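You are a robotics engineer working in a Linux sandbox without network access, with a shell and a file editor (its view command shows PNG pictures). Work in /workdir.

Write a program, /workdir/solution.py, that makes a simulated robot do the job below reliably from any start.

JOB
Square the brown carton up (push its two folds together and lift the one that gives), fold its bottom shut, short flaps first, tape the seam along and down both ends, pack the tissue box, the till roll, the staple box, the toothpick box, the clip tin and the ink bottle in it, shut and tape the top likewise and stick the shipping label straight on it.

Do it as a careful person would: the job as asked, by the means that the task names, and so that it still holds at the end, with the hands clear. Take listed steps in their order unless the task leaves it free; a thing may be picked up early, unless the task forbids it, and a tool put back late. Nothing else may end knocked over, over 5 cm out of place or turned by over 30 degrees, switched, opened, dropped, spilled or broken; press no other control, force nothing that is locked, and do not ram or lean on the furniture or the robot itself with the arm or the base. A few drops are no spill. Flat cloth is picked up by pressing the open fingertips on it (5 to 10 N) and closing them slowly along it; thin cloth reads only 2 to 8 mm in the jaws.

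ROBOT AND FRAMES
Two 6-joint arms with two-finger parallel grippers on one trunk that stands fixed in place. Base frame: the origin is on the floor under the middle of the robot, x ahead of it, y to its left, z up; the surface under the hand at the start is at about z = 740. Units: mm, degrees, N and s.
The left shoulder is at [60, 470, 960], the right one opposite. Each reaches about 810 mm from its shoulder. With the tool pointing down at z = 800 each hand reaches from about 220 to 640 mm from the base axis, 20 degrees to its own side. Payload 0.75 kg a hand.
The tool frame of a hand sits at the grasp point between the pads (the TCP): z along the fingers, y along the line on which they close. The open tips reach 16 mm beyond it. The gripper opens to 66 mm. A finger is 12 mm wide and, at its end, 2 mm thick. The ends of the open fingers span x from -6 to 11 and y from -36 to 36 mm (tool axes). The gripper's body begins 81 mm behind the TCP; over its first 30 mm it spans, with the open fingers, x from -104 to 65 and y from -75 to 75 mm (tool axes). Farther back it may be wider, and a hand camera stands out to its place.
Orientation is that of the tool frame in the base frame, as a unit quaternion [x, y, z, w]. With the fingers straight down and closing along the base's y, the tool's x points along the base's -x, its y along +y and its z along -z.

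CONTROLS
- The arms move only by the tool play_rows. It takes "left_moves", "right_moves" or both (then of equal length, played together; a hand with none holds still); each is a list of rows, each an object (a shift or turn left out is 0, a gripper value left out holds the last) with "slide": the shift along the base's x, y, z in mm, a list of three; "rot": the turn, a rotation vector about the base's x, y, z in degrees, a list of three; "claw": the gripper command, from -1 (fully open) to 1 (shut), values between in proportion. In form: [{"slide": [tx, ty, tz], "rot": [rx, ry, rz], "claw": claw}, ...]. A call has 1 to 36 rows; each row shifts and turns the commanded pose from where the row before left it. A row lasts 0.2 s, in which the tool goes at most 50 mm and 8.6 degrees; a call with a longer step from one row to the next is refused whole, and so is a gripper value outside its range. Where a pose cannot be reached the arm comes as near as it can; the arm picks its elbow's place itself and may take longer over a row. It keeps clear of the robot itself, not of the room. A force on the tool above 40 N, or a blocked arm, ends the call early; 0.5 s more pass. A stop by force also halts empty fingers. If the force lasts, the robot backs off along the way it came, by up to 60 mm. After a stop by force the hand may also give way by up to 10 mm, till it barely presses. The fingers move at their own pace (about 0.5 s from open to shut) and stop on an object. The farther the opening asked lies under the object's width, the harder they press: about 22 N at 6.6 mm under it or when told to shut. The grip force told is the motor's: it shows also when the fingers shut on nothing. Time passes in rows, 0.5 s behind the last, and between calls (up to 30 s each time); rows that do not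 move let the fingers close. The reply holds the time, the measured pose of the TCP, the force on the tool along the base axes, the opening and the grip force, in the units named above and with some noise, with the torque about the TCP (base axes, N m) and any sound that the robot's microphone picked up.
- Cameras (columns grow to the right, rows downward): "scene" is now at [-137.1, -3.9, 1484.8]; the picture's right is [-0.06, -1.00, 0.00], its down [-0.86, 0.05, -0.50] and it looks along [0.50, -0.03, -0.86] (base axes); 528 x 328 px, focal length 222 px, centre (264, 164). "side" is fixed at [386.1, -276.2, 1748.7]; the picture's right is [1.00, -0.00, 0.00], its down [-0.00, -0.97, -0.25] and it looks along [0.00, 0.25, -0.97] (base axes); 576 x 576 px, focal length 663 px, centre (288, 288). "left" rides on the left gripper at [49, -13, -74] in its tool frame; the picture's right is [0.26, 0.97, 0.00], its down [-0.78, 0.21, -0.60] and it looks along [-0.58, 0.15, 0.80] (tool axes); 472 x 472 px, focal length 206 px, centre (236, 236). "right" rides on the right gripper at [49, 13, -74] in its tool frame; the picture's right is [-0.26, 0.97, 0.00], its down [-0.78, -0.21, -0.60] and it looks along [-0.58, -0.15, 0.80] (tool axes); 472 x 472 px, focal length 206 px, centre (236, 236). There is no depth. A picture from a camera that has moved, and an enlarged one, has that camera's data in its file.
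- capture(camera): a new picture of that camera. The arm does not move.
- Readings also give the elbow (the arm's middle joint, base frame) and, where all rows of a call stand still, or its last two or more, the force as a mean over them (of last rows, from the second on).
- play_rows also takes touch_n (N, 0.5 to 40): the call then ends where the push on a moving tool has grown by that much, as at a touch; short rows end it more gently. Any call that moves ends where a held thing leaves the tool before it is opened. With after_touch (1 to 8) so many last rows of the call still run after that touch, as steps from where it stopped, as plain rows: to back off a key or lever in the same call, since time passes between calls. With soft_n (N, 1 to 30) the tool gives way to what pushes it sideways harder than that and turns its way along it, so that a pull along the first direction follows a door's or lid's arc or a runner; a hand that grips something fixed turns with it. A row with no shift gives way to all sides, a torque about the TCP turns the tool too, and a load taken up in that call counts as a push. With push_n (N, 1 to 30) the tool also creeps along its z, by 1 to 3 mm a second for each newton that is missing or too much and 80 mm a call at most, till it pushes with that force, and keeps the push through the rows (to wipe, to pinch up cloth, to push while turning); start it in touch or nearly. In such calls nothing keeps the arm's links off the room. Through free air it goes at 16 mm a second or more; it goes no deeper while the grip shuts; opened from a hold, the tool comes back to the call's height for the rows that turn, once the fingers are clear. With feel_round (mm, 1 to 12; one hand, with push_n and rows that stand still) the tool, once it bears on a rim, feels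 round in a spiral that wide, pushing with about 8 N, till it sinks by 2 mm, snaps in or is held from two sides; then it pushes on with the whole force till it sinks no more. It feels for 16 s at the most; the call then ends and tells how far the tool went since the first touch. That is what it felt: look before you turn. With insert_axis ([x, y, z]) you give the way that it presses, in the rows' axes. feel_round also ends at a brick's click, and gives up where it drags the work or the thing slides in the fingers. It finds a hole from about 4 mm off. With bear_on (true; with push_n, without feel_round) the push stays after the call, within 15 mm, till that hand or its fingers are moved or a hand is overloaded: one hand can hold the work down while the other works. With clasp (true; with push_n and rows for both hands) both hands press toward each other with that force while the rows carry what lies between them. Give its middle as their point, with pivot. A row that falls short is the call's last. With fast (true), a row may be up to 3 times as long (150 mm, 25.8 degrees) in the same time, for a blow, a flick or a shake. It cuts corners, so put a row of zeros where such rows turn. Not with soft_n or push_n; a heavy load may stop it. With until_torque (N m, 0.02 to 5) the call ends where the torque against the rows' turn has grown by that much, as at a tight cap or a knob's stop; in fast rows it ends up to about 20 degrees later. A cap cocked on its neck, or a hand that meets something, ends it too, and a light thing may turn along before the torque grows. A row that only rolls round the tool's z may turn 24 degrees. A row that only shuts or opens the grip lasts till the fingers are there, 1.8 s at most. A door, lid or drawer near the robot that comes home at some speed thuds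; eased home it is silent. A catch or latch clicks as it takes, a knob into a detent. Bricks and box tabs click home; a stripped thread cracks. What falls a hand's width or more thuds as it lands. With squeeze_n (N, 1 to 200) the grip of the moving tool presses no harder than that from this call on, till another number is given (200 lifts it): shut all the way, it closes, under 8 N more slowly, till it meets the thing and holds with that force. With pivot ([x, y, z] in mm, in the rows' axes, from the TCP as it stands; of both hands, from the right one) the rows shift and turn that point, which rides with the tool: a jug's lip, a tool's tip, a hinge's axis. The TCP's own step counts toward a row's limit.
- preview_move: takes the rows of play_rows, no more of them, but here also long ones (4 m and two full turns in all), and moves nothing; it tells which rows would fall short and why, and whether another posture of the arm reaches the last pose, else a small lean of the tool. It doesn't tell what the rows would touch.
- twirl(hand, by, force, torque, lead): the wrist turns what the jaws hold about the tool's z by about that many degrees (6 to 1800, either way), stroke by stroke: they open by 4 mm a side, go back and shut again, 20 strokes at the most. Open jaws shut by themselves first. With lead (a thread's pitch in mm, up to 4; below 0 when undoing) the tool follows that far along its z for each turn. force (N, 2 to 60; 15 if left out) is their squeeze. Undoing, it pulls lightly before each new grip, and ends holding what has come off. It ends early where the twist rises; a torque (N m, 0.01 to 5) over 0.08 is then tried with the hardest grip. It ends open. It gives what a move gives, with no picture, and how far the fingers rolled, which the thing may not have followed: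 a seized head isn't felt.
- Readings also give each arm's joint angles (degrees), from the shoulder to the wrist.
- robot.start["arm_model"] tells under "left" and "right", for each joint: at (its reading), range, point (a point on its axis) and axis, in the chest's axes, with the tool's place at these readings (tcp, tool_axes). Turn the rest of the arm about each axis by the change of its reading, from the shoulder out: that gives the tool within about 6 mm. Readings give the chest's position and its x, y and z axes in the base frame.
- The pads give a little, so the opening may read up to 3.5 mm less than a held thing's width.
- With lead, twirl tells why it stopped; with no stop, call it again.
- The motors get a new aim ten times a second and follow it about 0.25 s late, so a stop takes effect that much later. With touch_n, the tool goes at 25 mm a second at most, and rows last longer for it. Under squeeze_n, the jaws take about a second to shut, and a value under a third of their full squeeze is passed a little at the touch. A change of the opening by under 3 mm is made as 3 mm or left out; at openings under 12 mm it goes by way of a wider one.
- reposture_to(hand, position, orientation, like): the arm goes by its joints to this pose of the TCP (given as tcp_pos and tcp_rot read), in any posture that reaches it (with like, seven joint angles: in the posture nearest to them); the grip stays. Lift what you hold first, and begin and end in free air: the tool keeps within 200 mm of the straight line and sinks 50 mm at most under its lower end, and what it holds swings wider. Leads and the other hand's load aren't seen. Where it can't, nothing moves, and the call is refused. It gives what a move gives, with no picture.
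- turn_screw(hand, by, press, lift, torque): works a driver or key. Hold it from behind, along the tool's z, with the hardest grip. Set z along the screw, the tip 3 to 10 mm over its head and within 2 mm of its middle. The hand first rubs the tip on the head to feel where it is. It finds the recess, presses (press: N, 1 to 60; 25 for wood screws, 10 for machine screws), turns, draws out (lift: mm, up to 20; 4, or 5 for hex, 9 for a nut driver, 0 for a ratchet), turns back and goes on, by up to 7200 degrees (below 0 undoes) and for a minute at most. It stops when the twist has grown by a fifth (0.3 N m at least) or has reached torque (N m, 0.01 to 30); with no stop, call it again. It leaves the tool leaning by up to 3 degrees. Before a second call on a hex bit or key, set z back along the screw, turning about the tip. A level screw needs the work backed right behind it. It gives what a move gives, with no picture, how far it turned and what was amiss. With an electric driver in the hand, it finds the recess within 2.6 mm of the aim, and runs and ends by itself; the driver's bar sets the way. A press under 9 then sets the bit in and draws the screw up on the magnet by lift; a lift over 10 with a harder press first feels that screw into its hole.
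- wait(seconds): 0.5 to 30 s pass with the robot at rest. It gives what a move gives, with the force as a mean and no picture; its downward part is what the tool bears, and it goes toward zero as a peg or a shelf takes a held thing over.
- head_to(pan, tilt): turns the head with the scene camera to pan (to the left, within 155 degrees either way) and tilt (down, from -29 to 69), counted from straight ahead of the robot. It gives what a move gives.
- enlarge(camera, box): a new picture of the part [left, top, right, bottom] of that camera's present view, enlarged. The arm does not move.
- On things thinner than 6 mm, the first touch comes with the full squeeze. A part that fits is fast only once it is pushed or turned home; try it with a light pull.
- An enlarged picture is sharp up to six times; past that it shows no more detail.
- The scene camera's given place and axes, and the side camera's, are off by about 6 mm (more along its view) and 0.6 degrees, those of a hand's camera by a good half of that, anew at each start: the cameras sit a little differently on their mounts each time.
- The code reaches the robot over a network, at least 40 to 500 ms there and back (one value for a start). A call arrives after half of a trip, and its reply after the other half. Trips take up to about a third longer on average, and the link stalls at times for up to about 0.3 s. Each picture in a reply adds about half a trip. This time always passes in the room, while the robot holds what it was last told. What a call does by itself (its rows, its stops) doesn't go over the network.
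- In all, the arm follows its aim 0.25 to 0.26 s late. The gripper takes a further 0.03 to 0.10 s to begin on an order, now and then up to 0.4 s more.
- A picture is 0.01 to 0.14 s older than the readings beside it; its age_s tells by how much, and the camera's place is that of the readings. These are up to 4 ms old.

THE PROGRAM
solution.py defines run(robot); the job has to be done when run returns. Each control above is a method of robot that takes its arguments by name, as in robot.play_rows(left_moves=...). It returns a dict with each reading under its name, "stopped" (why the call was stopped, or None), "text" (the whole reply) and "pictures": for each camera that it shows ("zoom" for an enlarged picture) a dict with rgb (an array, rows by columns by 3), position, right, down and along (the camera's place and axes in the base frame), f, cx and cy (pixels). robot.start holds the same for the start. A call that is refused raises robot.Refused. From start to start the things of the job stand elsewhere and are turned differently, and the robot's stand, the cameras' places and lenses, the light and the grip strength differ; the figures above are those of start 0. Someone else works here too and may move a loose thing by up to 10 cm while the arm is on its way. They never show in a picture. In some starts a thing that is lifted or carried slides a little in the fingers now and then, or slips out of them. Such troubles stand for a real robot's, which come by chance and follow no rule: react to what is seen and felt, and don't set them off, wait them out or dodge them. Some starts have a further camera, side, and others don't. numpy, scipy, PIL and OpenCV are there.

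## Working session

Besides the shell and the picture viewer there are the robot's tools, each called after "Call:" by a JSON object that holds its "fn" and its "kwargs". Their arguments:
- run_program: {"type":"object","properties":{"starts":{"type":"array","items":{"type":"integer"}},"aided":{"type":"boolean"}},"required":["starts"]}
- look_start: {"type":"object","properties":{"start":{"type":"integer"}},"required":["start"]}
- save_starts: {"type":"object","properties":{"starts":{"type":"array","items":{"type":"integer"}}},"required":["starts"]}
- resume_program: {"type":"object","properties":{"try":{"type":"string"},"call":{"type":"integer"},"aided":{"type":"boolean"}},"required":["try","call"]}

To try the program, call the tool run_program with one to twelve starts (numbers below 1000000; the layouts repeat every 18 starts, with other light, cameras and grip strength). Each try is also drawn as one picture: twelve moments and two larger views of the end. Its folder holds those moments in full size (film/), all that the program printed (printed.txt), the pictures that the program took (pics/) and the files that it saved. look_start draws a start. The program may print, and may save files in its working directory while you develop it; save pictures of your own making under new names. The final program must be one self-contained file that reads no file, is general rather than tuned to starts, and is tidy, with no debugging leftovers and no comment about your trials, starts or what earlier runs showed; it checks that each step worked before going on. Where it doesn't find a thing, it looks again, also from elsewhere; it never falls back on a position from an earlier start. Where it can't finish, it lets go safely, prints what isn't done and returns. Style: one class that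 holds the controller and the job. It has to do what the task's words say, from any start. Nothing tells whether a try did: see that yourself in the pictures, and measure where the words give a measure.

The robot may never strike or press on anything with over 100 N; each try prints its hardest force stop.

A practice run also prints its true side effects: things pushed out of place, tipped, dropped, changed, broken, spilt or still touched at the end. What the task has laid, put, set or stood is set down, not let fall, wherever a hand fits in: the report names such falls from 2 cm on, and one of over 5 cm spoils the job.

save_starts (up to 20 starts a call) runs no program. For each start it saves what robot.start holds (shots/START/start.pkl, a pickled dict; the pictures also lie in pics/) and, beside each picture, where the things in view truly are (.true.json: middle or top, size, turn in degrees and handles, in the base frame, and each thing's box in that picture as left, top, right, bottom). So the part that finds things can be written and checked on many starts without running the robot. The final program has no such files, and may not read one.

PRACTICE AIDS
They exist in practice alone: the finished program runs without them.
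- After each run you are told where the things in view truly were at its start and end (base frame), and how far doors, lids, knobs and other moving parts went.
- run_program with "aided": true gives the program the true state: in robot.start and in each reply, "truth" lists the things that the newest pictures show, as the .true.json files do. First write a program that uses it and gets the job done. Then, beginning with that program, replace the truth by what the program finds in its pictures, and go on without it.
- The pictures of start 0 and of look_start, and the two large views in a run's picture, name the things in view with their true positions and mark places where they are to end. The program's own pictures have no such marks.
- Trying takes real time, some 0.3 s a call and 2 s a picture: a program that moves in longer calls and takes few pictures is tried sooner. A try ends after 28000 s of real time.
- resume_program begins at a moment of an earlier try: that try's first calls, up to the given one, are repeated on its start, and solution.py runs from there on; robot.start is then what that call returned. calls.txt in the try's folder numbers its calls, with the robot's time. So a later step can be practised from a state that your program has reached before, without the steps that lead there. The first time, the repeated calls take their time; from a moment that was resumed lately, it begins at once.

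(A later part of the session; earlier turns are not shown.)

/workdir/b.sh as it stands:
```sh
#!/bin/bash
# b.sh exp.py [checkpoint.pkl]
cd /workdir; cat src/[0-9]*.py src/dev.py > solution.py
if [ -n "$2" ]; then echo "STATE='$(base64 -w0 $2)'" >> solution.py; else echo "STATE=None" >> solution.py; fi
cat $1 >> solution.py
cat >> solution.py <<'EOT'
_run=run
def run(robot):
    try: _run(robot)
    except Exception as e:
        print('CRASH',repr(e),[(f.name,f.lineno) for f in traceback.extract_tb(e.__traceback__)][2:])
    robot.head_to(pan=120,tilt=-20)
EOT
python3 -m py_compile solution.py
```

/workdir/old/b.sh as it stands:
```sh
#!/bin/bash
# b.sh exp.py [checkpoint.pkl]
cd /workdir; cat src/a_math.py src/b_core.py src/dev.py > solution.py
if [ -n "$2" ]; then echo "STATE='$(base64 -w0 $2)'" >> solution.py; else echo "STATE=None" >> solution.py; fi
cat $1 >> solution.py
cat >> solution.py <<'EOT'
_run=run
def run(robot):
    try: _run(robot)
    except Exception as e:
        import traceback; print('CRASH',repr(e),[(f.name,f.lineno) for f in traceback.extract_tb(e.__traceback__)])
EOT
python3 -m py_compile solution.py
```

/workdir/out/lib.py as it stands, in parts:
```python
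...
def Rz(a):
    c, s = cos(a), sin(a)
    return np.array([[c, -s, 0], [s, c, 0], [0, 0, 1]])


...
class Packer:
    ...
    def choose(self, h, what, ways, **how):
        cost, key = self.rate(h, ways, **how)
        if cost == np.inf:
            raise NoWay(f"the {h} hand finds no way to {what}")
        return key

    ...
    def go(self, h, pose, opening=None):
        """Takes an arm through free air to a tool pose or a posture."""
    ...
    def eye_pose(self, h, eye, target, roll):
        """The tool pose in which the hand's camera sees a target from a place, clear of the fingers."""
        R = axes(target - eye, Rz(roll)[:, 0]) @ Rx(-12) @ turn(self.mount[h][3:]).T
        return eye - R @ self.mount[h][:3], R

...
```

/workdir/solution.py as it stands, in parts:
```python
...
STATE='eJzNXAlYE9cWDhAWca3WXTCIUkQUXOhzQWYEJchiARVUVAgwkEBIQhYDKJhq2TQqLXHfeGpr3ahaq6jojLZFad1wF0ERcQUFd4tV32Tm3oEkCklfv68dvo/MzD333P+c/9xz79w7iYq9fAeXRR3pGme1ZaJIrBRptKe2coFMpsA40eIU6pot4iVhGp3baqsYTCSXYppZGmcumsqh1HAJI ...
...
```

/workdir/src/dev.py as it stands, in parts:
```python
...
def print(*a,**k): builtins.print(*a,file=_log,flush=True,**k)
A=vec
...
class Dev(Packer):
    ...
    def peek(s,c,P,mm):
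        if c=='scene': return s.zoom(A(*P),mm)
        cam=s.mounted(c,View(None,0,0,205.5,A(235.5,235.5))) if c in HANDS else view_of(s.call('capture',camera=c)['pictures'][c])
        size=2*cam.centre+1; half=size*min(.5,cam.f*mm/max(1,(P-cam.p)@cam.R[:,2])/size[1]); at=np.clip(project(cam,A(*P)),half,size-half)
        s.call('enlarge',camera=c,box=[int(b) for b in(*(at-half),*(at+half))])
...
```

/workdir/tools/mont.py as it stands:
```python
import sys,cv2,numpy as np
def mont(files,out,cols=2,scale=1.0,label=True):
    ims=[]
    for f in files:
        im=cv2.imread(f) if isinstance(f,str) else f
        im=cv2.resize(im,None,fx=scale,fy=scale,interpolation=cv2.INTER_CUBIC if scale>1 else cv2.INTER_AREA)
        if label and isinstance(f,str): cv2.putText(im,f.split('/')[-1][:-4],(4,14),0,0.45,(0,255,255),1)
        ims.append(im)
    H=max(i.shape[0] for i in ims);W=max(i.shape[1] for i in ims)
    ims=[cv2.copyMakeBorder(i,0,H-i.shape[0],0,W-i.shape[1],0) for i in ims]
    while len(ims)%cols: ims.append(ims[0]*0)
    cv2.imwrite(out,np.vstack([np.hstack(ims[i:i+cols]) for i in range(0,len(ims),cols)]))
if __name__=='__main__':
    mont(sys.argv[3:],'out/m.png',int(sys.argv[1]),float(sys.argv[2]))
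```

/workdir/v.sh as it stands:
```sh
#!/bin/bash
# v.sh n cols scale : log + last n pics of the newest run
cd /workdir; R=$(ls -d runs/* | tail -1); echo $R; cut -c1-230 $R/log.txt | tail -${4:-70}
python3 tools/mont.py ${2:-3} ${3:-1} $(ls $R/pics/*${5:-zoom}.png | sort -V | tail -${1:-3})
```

Call:
{"fn": "resume_program", "kwargs": {"try": "094_start10", "call": 585, "aided": true}}

```text
start 10: the program ran to its end; ended at 1267 s after 97 calls; force stops 0; side effects: none; picture: runs/096_start10/film.png
truly, at the start (base frame, mm): tissue box middle [453.0, 236.0, 768.0], turned 7.0 degrees; brown carton inside top [436.0, -119.0, 823.0], turned -101.0 degrees; till roll middle [473.0, 81.0, 776.0], turned -83.0 degrees; staple box middle [357.0, 224.0, 761.0], turned 7.0 degrees; toothpick box middle [377.0, 69.0, 763.0], turned 7.0 degrees; clip tin middle [367.0, 146.0, 762.0], turned -83.0 degrees; ink bottle middle [463.0, 159.0, 779.0], turned -83.0 degrees; shipping label middle [577.0, 173.0, 823.0], turned -83.0 degrees; brown carton left bottom flap middle [399.0, -86.0, 748.0], turned to 0.0 degrees (shut 90.0, open 0.0); brown carton front bottom flap middle [390.0, -110.0, 742.0], turned to 0.0 degrees (shut 90.0, open 0.0); goods board middle [498.0, 163.0, 744.0], turned -83.0 degrees; brown carton left wall middle [485.0, -103.0, 748.0], turned to 2.0 degrees (shut 90.0, open 0.0); brown carton back bottom flap middle [359.0, -267.0, 751.0], turned to 0.0 degrees (shut 90.0, open 0.0); brown carton back wall middle [449.0, -285.0, 751.0], turned to 178.0 degrees (shut 90.0, open 0.0); label feeder middle [603.0, 176.0, 785.0], turned -83.0 degrees; brown carton left top flap middle [570.0, -120.0, 748.0], turned to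 0.0 degrees (shut 90.0, open 0.0)
truly, at the end (base frame, mm): brown carton middle [462.0, -180.0, 792.0], turned -96.0 degrees; shipping label middle [577.0, 174.0, 823.0], turned -83.0 degrees; red tape gun middle [432.0, -470.0, 777.0], turned -10.0 degrees; tape gun board middle [441.0, -483.0, 744.0], turned -99.0 degrees; brown carton right wall middle [369.0, -276.0, 792.0], turned to 91.1 degrees (shut 90.0, open 0.0); brown carton right top flap middle [374.0, -236.0, 839.0], turned to 90.0 degrees (shut 90.0, open 0.0); brown carton back top flap middle [340.0, -164.0, 843.0], turned to 90.3 degrees (shut 90.0, open 0.0); brown carton front top flap middle [421.0, -176.0, 843.0], turned to 90.3 degrees (shut 90.0, open 0.0); brown carton right bottom flap middle [374.0, -236.0, 745.0], turned to 89.7 degrees (shut 90.0, open 0.0)
truly, parts that move: brown carton left bottom flap turns from 90 (shut) to 0 (open) degrees: 0 at the start, 0 to 89.7 on the way, 89.7 at the end; brown carton front bottom flap turns from 90 (shut) to 0 (open) degrees: 0 at the start, 0 to 0 on the way, 0 at the end; brown carton left wall turns from 90 (shut) to 0 (open) degrees: 2 at the start, 2 to 91.1 on the way, 91.1 at the end; brown carton back bottom flap turns from 90 (shut) to 0 (open) degrees: 0 at the start, 0 to 0 on the way, 0 at the end; brown carton back wall turns from 90 (shut) to 0 (open) degrees: 178 at the start, 88.9 to 178 on the way, 88.9 at the end; brown carton left top flap turns from 90 (shut) to 0 (open) degrees: 0 at the start, 0 to 90 on the way, 90 at the end; brown carton back top flap turns from 90 (shut) to 0 (open) degrees: 90.3 at the start, 90.3 to 90.3 on the way, 90.3 at the end; brown carton front top flap turns from 90 (shut) to 0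 (open) degrees: 90.3 at the start, 90.3 to 90.3 on the way, 90.3 at the end
```

```bash
cd /workdir && ./v.sh 3 3 1 120
```

```text
runs/096_start10
CHECKPOINT 585 tape_seam t=1108
[595] -120.5 -46 3 3 0 off [8 4 0] felt [0 0 0] steer [ 0 -3  0] TRUE [-122    2  -45] a=-34 wag=3 tilt=90 lean=4 yaw=-1 
[597] -120.5 -46 3 3 0 off [6 2 1] felt [8 0 0] steer [ 0 -4 -1] TRUE [-122    3  -45] a=-33 wag=4 tilt=90 lean=6 yaw=-1 rip
[599] -120.5 -46 3 3 0 off [4 0 1] felt [14  0  0] steer [ 0 -4 -2] TRUE [-123    3  -46] a=-33 wag=5 tilt=89 lean=7 yaw=-1 
[601] -120.5 -25 3 3 0 off [ 6 -2 -3] felt [18  0  0] steer [ 0 -2  0] TRUE [-123    5  -29] a=-32 wag=7 tilt=88 lean=8 yaw=-1 rip
[603] -120.5 -4 3 3 0 off [ 1 -3  0] felt [24  0  0] steer [0 0 1] TRUE [-123    3   -4] a=-32 wag=7 tilt=88 lean=9 yaw=-1 rip
[605] -118 6 4 2 0 off [13  3  3] felt [5 0 0] steer [ 0 -2 -1] TRUE [-112   14    8] a=-31 wag=3 tilt=88 lean=5 yaw=-0 
[607] -110 16 5 1 0 off [ 7 -1 -3] felt [5 0 0] steer [ 0 -1  1] TRUE [-110    7   12] a=-32 wag=2 tilt=88 lean=7 yaw=0 
[609] -64 22 6 0 0 off [-9 -6 -2] felt [5 0 0] steer [5 2 2] TRUE [-83   6  21] a=-31 wag=2 tilt=88 lean=11 yaw=0 
[611] -63 10 6 0 0.1 off [-10  -4   6] felt [5 0 0] steer [11  5  2] TRUE [-84   7  16] a=-31 wag=2 tilt=88 lean=12 yaw=0 
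[613] -60 12 7 0 4 off [ -7 -10   0] felt [5 0 0] steer [15 11  1] TRUE [-86   6  13] a=-30 wag=4 tilt=87 lean=15 yaw=1 
[615] -56 12 7 0 9 off [ -5 -13  -3] felt [5 0 0] steer [15 15  1] TRUE [-90   7  11] a=-29 wag=6 tilt=88 lean=17 yaw=1 rip
[617] -52 12 7 0 13 off [ -7 -11  -1] felt [ 5  0 -3] steer [15 15  1] TRUE [-87  10  11] a=-29 wag=6 tilt=88 lean=18 yaw=1 
[620] -20 12 7 0 13 off [-1 -8  0] felt [ 5  0 -4] steer [15 15  1] TRUE [-52  11  11] a=-29 wag=7 tilt=88 lean=18 yaw=1 
[622] 20 12 7 0 13 off [-3 -6  0] felt [ 5  0 -4] steer [15 15  1] TRUE [-13  13  11] a=-29 wag=7 tilt=88 lean=18 yaw=1 
   [624] HEARD snap
[624] 55 12 7 0 13 off [-1 -5  0] felt [ 5  0 -4] steer [15 15  1] TRUE [24 14 11] a=-29 wag=7 tilt=88 lean=18 yaw=1 snap
[626] 82 12 7 0 13 off [-3 -4  0] felt [ 5  0 -4] steer [15 15  1] TRUE [48 14 11] a=-29 wag=7 tilt=88 lean=19 yaw=1 
[628] 94 12 7 0 13 off [-3 -3  0] felt [ 5  0 -4] steer [15 15  1] TRUE [62 12 11] a=-30 wag=6 tilt=88 lean=18 yaw=1 
CHECKPOINT 634 end_tape t=1172
[635] 96 14 8 0 0 off [11 10  2] felt [ 5  0 -3] steer [9 9 0] TRUE [99 14 10] a=-33 wag=1 tilt=89 lean=12 yaw=1 rip
[637] 106 26 25 0 0 off [2 5 2] felt [ 5  0 -3] steer [ 8  6 -1] TRUE [102  10  26] a=-32 wag=1 tilt=90 lean=29 yaw=1 
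[639] 122 22 55 0 0 off [1 8 1] felt [ 5  0 -3] steer [ 7  1 -2] TRUE [120  14  25] a=-32 wag=0 tilt=91 lean=58 yaw=3 
[641] 136 6 74 0 0 off [1 2 2] felt [ 5  0 -3] steer [ 6  0 -3] TRUE [134   5  11] a=-33 wag=-0 tilt=92 lean=76 yaw=2 
[643] 134 -14 80 0 0 off [1 1 0] felt [ 5  0 -3] steer [ 5  0 -2] TRUE [133   6  -9] a=-32 wag=0 tilt=93 lean=82 yaw=2 
[645] 120.5 -14 80 -1.5 0 off [ 2 -1  1] felt [ 5  0 -3] steer [ 5  0 -3] TRUE [120   4  -8] a=-32 wag=-0 tilt=93 lean=82 yaw=2 
[647] 120.5 -14 80 -4 0 off [ 0 -3  1] felt [ 7  0 -3] steer [ 5  2 -4] TRUE [120   3  -7] a=-32 wag=-0 tilt=93 lean=83 yaw=2 
[649] 120.5 -25 80 -4 0 off [ 0 -2  3] felt [ 7  0 -3] steer [ 5  3 -6] TRUE [121   4 -18] a=-32 wag=-1 tilt=93 lean=83 yaw=2 
[651] 120.5 -36 80 -4 0 off [0 0 1] felt [ 7  0 -3] steer [ 5  3 -6] TRUE [120   6 -31] a=-32 wag=-1 tilt=93 lean=83 yaw=2 rip
[653] 120.5 -47 80 -4 0 off [0 0 2] felt [ 7  0 -3] steer [ 5  4 -7] TRUE [120   6 -42] a=-32 wag=-1 tilt=93 lean=83 yaw=2 rip
   [655] HEARD snap, rip
[655] 120.5 -47 65 -3 0 off [-3  0 -1] felt [ 7  0 -3] steer [ 5  4 -7] TRUE [120   7 -52] a=-32 wag=-3 tilt=93 lean=66 yaw=3 snap, rip
   [657] HEARD snap
CHECKPOINT 658 put_gun_back t=1210
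grasp [19.6 28.9 -0.7] y 1
[672] gun off [-11.   3.   0.] 777.0 0
[675] box [ 380 -170  792] yaw -96 off [-1  4  0] [0 0 0] corner 89 [90 90 90 90] [90 90 90 90]
CHECKPOINT 675  t=1247
```

View /workdir/out/m.png

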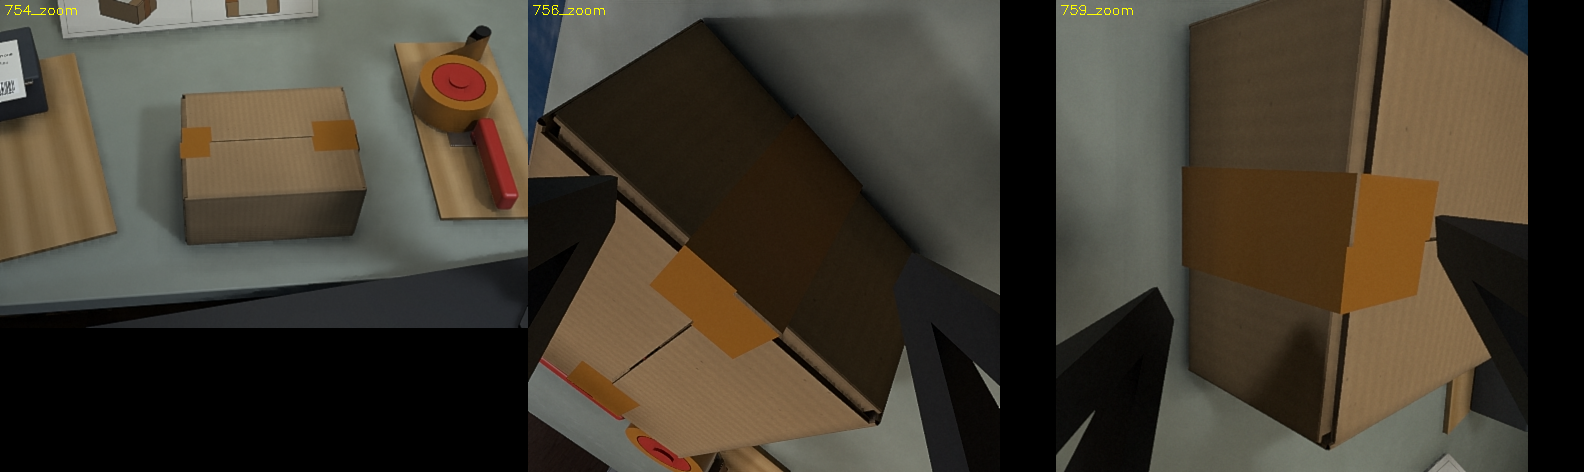

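```bash
cd /workdir && for r in 075 076 081; do echo == $r; grep -v "^ *\[ \|^       " runs/${r}_start10/log.txt | sed 's/felt \[[^]]*\]//; s/steer \[[^]]*\]//; s/  */ /g' | cut -c1-130 | head -48; done
```

```text
== 075
grasp [-43.5 9.7 -7.5] y 1
[236] roll (-120.5, -62, 3, 2.5, 0) off [1 4 2] f [ 2 2 -4]
[237] roll (-120.5, -60, 3, 2.5, 0) off [4 1 1] f [ 1 1 -2]
 [238] HEARD rip
[238] roll (-120.5, -32, 3, 2.5, 0) off [2 0 2] f [ 3 0 -2]
 [239] HEARD rip
[239] roll (-120.5, -5, 4, 2.5, 0) off [ 5 -2 4] f [ 2 2 -7]
[240] roll (-118, 6, 5, 2, 0) off [10 4 -2] f [ 0 1 -3]
[241] roll (-110, 14, 6, 1.2, 0) off [ 8 -1 -2] f [-1 2 -3]
[242] roll (-98, 15, 7, 0.3, 0) off [ 1 -3 -2] f [ 0 0 -1]
[243] roll (-96, 12, 7, 0, 3) off [-2 -4 0] f [ 0 0 -4]
 [244] HEARD rip
[244] roll (-93, 12, 7, 0, 7) off [-4 -5 0] f [ 0 1 -8]
[245] roll (-91, 12, 7, 0, 11) off [-5 -5 0] f [ 1 1 -11]
CHECKPOINT 246 t=465
 [248] HEARD rip
[248] roll (-60, 12, 8, 0, 11) off [-3 -7 0] f [ -1 2 -12]
 [249] HEARD rip
[249] roll (-20, 12, 8, 0, 11) off [-2 -3 0] f [ 0 3 -14]
 [250] HEARD rip
[250] roll (25, 12, 12, 0, 9) off [2 3 0] f [ -1 3 -11]
[251] roll (70, 12, 20, 0, 7) off [6 8 0] f [ 0 0 -7]
CHECKPOINT 257 end_tape t=487
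[258] roll (92, 12, 38, 0, 5) off [ 22 5 -11] f [-3 4 -6]
[259] roll (104, 12, 46, 0, 3) off [ 8 6 -11] f [0 0 0]
[260] roll (113, 9, 52, -1, 2) off [-4 4 -7] f [-1 0 -1]
[261] roll (119, 2, 55, -2, 1) off [-6 6 -2] f [-2 -1 -1]
[262] roll (120.5, -10, 57, -2.5, 0) off [-6 8 5] f [-6 1 -4]
 [263] HEARD snap
[263] roll (120.5, -40, 57, -2.5, 0) off [-4 6 2] f [-12 5 -9]
[264] roll (120.5, -72, 57, -2.5, 0) off [-3 0 -3] f [-14 6 -10]
[265] roll (120.5, -72, 55, -3, 0) off [-2 2 -1] f [-14 5 -9]
[266] roll (120.5, -72, 46, -3, 0) off [ 2 11 9] f [-24 12 -24]
[267] roll (120.5, -72, 39, -3, 0) off [ 6 23 16] f [-32 21 -42]
[268] roll (120.5, -72, 32, -3, 0) off [11 28 7] f [-31 24 -51]
[269] roll (120.5, -72, 25, -3, 0) off [13 29 15] f [-18 12 -34]
[274] box [ 378 -154 871] yaw -97 off [ 5 23 0] [0 0 0] corner 91 [90 90 90 0] [0 1 0 0]
CHECKPOINT 274 t=516
== 076
grasp [-42.1 13. -6.7] y 1
[259] 70 20 20 0 0 off [-1 -2 2] TRUE [57 -2 26] a=-42 wag=2 tilt=90 lean=23 yaw=-0 
[261] 30 20 12 0 0 off [ 2 3 -1] TRUE [21 5 21] a=-42 wag=2 tilt=90 lean=15 yaw=0 
[264] 30 16 12 0 0 off [-1 3 2] TRUE [20 2 20] a=-43 wag=1 tilt=89 lean=14 yaw=-0 
[266] 30 12 12 0 3 off [ 1 -3 -3] TRUE [24 -1 11] a=-42 wag=1 tilt=90 lean=13 yaw=0 
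[268] 30 12 12 0 6 off [ 0 -4 -3] TRUE [22 -3 11] a=-42 wag=2 tilt=90 lean=14 yaw=-0 
[270] 50 12 25 0 6 off [ 1 -3 -3] TRUE [49 -2 10] a=-42 wag=1 tilt=90 lean=25 yaw=-1 rip
 [272] HEARD rip, rip
[272] 70 12 38 0 5 off [2 5 1] TRUE [72 7 11] a=-42 wag=2 tilt=89 lean=37 yaw=-0 rip, rip
[274] 90 12 46 0 4 off [0 4 1] TRUE [90 3 11] a=-43 wag=2 tilt=88 lean=46 yaw=-0 rip
[-15 -43 130 48 55 -4]
CHECKPOINT 276 t=505
[277] 102 12 48 0 3 off [ 1 1 -2] TRUE [100 2 11] a=-42 wag=2 tilt=89 lean=48 yaw=0 
[-24 -42 132 55 62 -13]
[279] 112 10 52 -1 2 off [-2 -2 -2] TRUE [102 -1 12] a=-42 wag=1 tilt=90 lean=54 yaw=0 
[-36 -39 135 64 70 -23]
[281] 119 3 55 -2 1 off [-10 0 7] TRUE [99 1 20] a=-42 wag=1 tilt=90 lean=60 yaw=0 
[-42 -35 138 70 75 -30]
[283] 120.5 -10 57 -2.5 0 off [-12 0 12] TRUE [94 1 18] a=-42 wag=1 tilt=91 lean=65 yaw=1 
[-45 -32 142 73 77 -36]
[285] 120.5 -35 57 -2.5 0 off [-18 9 23] TRUE [85 9 11] a=-42 wag=2 tilt=91 lean=69 yaw=2 rip
[-45 -29 146 75 74 -44]
[287] 120.5 -60 57 -2.5 0 off [-22 10 28] TRUE [74 13 12] a=-42 wag=8 tilt=91 lean=76 yaw=3 
[-47 -25 151 76 73 -52]
CHECKPOINT 289 t=517
[290] 120.5 -60 50 -2.5 0 off [-26 7 30] TRUE [64 8 12] a=-42 wag=8 tilt=90 lean=70 yaw=3 rip
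[292] 120.5 -60 44 -2.5 0 off [-34 1 32] TRUE [52 2 11] a=-42 wag=8 tilt=90 lean=64 yaw=3 rip
[294] 120.5 -60 39 -2.5 0 off [-41 -2 34] TRUE [42 1 11] a=-42 wag=8 tilt=90 lean=60 yaw=3 
[296] 120.5 -60 34 -2.5 0 off [-46 0 36] TRUE [34 3 12] a=-42 wag=8 tilt=90 lean=56 yaw=4 rip
[298] 120.5 -60 29 -2.5 0 off [-50 1 38] TRUE [24 2 12] a=-42 wag=9 tilt=91 lean=52 yaw=3 
CHECKPOINT 301 t=528
== 081
grasp [-42.5 13.4 -7.9] y -0
[278] 92 12 40 0 4 off [ 5 -1 -5] TRUE [89 2 11] a=-42 wag=2 tilt=89 lean=41 yaw=0 
[280] 96 12 58 0 4 off [-2 1 -3] TRUE [88 4 11] a=-42 wag=2 tilt=89 lean=59 yaw=1 rip
[282] 100 12 60 0 3 off [-2 0 -2] TRUE [90 1 13] a=-42 wag=2 tilt=89 lean=63 yaw=0 rip
[284] 130 14 66 0 0 off [-3 2 3] TRUE [121 4 16] a=-42 wag=0 tilt=90 lean=69 yaw=2 
[286] 138 0 74 0 0 off [ 1 2 -1] TRUE [134 3 -1] a=-42 wag=0 tilt=90 lean=77 yaw=2 
[288] 136 -22 80 0 0 off [ 1 -1 -4] TRUE [132 0 -23] a=-42 wag=1 tilt=91 lean=83 yaw=1 
[290] 120.5 -22 80 -1.5 0 off [5 2 0] TRUE [121 2 -24] a=-42 wag=-0 tilt=91 lean=82 yaw=1 rip
[292] 120.5 -22 80 -4 0 off [ 0 -5 -2] TRUE [121 -4 -28] a=-42 wag=-1 tilt=91 lean=81 yaw=1 
[294] 120.5 -32 80 -4 0 off [-1 -2 5] TRUE [121 3 -30] a=-41 wag=-1 tilt=92 lean=82 yaw=2 
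[296] 120.5 -42 80 -4 0 off [0 1 1] TRUE [121 5 -44] a=-41 wag=-1 tilt=92 lean=82 yaw=2 rip
[298] 120.5 -52 80 -4 0 off [0 0 0] TRUE [121 3 -57] a=-42 wag=-2 tilt=91 lean=82 yaw=1 
[300] 120.5 -60 80 -4 0 off [ 0 1 -1] TRUE [121 2 -66] a=-42 wag=-2 tilt=92 lean=82 yaw=1 
CHECKPOINT 301 t=535
[304] 120.5 -60 65 -3 0 off [-2 1 2] TRUE [120 7 -65] a=-41 wag=-2 tilt=91 lean=67 yaw=3 
[306] 120.5 -60 52 -3 0 off [-8 2 8] TRUE [122 15 -66] a=-39 wag=-5 tilt=90 lean=52 yaw=4 
[308] 120.5 -60 45 -3 0 off [-9 3 5] TRUE [122 16 -68] a=-39 wag=-5 tilt=90 lean=46 yaw=5 
 [310] HEARD snap
[310] 120.5 -60 38 -3 0 off [-6 10 6] TRUE [124 17 -66] a=-41 wag=-5 tilt=88 lean=39 yaw=4 snap
CHECKPOINT 313 t=552
```

```bash
cd /workdir && python3 - <<'E'
import glob,cv2,numpy as np
fs=sorted(glob.glob('runs/096_start10/pics/*scene.png'))
print(len(fs))
ims=[cv2.resize(cv2.imread(fs[i])[70:230,170:380],None,fx=2.5,fy=2.5,interpolation=cv2.INTER_CUBIC) for i in (0,4,8,12,15,23)]
cv2.imwrite('out/m.png',np.vstack([np.hstack(ims[:3]),np.hstack(ims[3:])]))
E
```

```text
28
```

View /workdir/out/m.png

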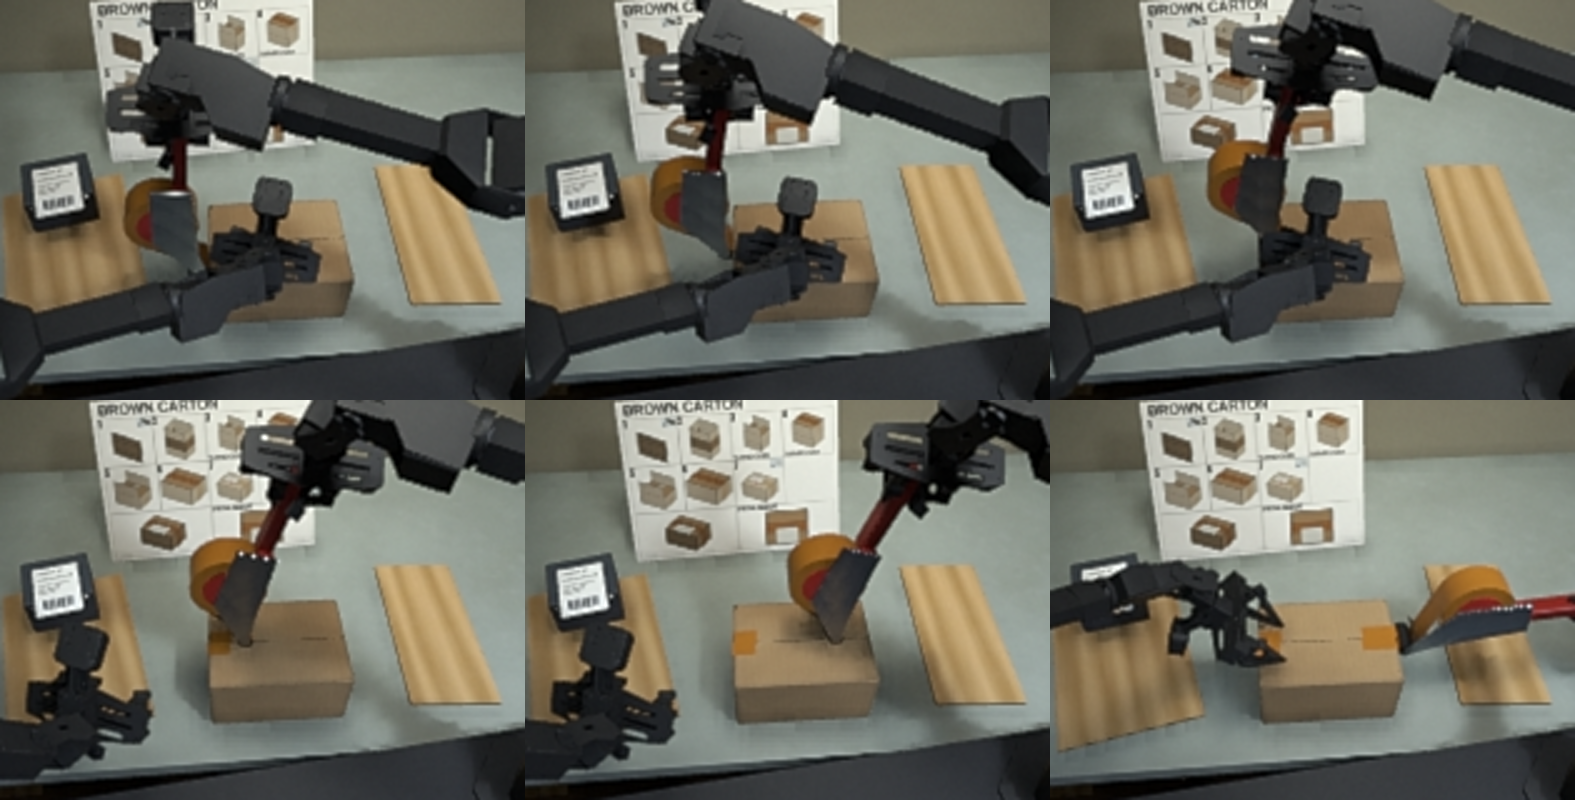

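```bash
cd /workdir && cat > e.py <<'E'
def run(robot):
    b=Dev(robot,STATE); t=b.known['shipping label']; print(t, b.known['label feeder'])
    C=Rz(t['yaw']); L=A(*t['centre']); h='left'
    b.peek('scene',A(806,-126,873),170); b.peek('scene',A(770,-250,800),60)
    for e in ((0,-170,40),(-130,-110,10),(-30,-60,150)):
        b.go(h,b.choose(h,'see',[(0,[p],p) for r in range(0,360,20) for p in [b.eye_pose(h,L+C@e,L+C@(0,-40,0),r)]],least=5),66); b.peek(h,L+C@(0,-30,0),80)
E
./b.sh e.py runs/094_start10/ck_651.pkl
```

```text
(no output)
```

Call:
{"fn": "resume_program", "kwargs": {"try": "094_start10", "call": 651, "aided": true}}

```text
start 10: the program ran to its end; ended at 1268 s after 13 calls; force stops 0; side effects: none; picture: runs/097_start10/film.png
truly, at the start (base frame, mm): tissue box middle [453.0, 236.0, 768.0], turned 7.0 degrees; brown carton inside top [436.0, -119.0, 823.0], turned -101.0 degrees; till roll middle [473.0, 81.0, 776.0], turned -83.0 degrees; staple box middle [357.0, 224.0, 761.0], turned 7.0 degrees; toothpick box middle [377.0, 69.0, 763.0], turned 7.0 degrees; clip tin middle [367.0, 146.0, 762.0], turned -83.0 degrees; ink bottle middle [463.0, 159.0, 779.0], turned -83.0 degrees; shipping label middle [577.0, 173.0, 823.0], turned -83.0 degrees; brown carton left bottom flap middle [399.0, -86.0, 748.0], turned to 0.0 degrees (shut 90.0, open 0.0); brown carton front bottom flap middle [390.0, -110.0, 742.0], turned to 0.0 degrees (shut 90.0, open 0.0); goods board middle [498.0, 163.0, 744.0], turned -83.0 degrees; brown carton left wall middle [485.0, -103.0, 748.0], turned to 2.0 degrees (shut 90.0, open 0.0); brown carton back bottom flap middle [359.0, -267.0, 751.0], turned to 0.0 degrees (shut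 90.0, open 0.0); brown carton back wall middle [449.0, -285.0, 751.0], turned to 178.0 degrees (shut 90.0, open 0.0); label feeder middle [603.0, 176.0, 785.0], turned -83.0 degrees; brown carton left top flap middle [570.0, -120.0, 748.0], turned to 0.0 degrees (shut 90.0, open 0.0)
truly, at the end (base frame, mm): brown carton middle [461.0, -181.0, 792.0], turned -96.0 degrees; shipping label middle [577.0, 174.0, 823.0], turned -83.0 degrees; label feeder middle [602.0, 177.0, 785.0], turned -83.0 degrees; goods board middle [497.0, 165.0, 744.0], turned -83.0 degrees; red tape gun middle [435.0, -471.0, 777.0], turned -10.0 degrees; tape gun board middle [441.0, -483.0, 744.0], turned -99.0 degrees; brown carton left top flap middle [387.0, -104.0, 839.0], turned to 90.0 degrees (shut 90.0, open 0.0); brown carton right wall middle [368.0, -276.0, 792.0], turned to 91.1 degrees (shut 90.0, open 0.0); brown carton right top flap middle [374.0, -236.0, 839.0], turned to 90.0 degrees (shut 90.0, open 0.0); brown carton front top flap middle [421.0, -176.0, 843.0], turned to 90.3 degrees (shut 90.0, open 0.0); brown carton back top flap middle [340.0, -163.0, 843.0], turned to 90.3 degrees (shut 90.0, open 0.0); carton leaflet middle [806.0, -126.0, 873.0], turned -92.0 degrees; brown carton back wall middle [299.0, -159.0, 792.0], turned to 88.9 degrees (shut 90.0, open 0.0)
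truly, parts that move: brown carton left bottom flap turns from 90 (shut) to 0 (open) degrees: 0 at the start, 0 to 0 on the way, 0 at the end; brown carton front bottom flap turns from 90 (shut) to 0 (open) degrees: 0 at the start, 0 to 0 on the way, 0 at the end; brown carton left wall turns from 90 (shut) to 0 (open) degrees: 2 at the start, 2 to 2 on the way, 2 at the end; brown carton back bottom flap turns from 90 (shut) to 0 (open) degrees: 0 at the start, 0 to 0 on the way, 0 at the end; brown carton back wall turns from 90 (shut) to 0 (open) degrees: 178 at the start, 88.9 to 178 on the way, 88.9 at the end; brown carton left top flap turns from 90 (shut) to 0 (open) degrees: 0 at the start, 0 to 90 on the way, 90 at the end; brown carton back top flap turns from 90 (shut) to 0 (open) degrees: 90.3 at the start, 90.3 to 90.3 on the way, 90.3 at the end; brown carton front top flap turns from 90 (shut) to 0 (open) degrees: 90.3 at the start, 90.3 to 90.3 on the way, 90.3 at the end
```

```bash
cd /workdir && ./v.sh 5 3 1.1 120
```

```text
runs/097_start10
{'name': 'shipping label', 'centre': [577.0, 174.0, 823.0], 'size': [76.0, 114.0, 0.0], 'yaw': -83.0, 'tilt': 0, 'foot_top_z': [822.0, 824.0]} {'name': 'label feeder', 'centre': [602.0, 177.0, 785.0], 'size': [120.0, 118.0, 75.0],
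```

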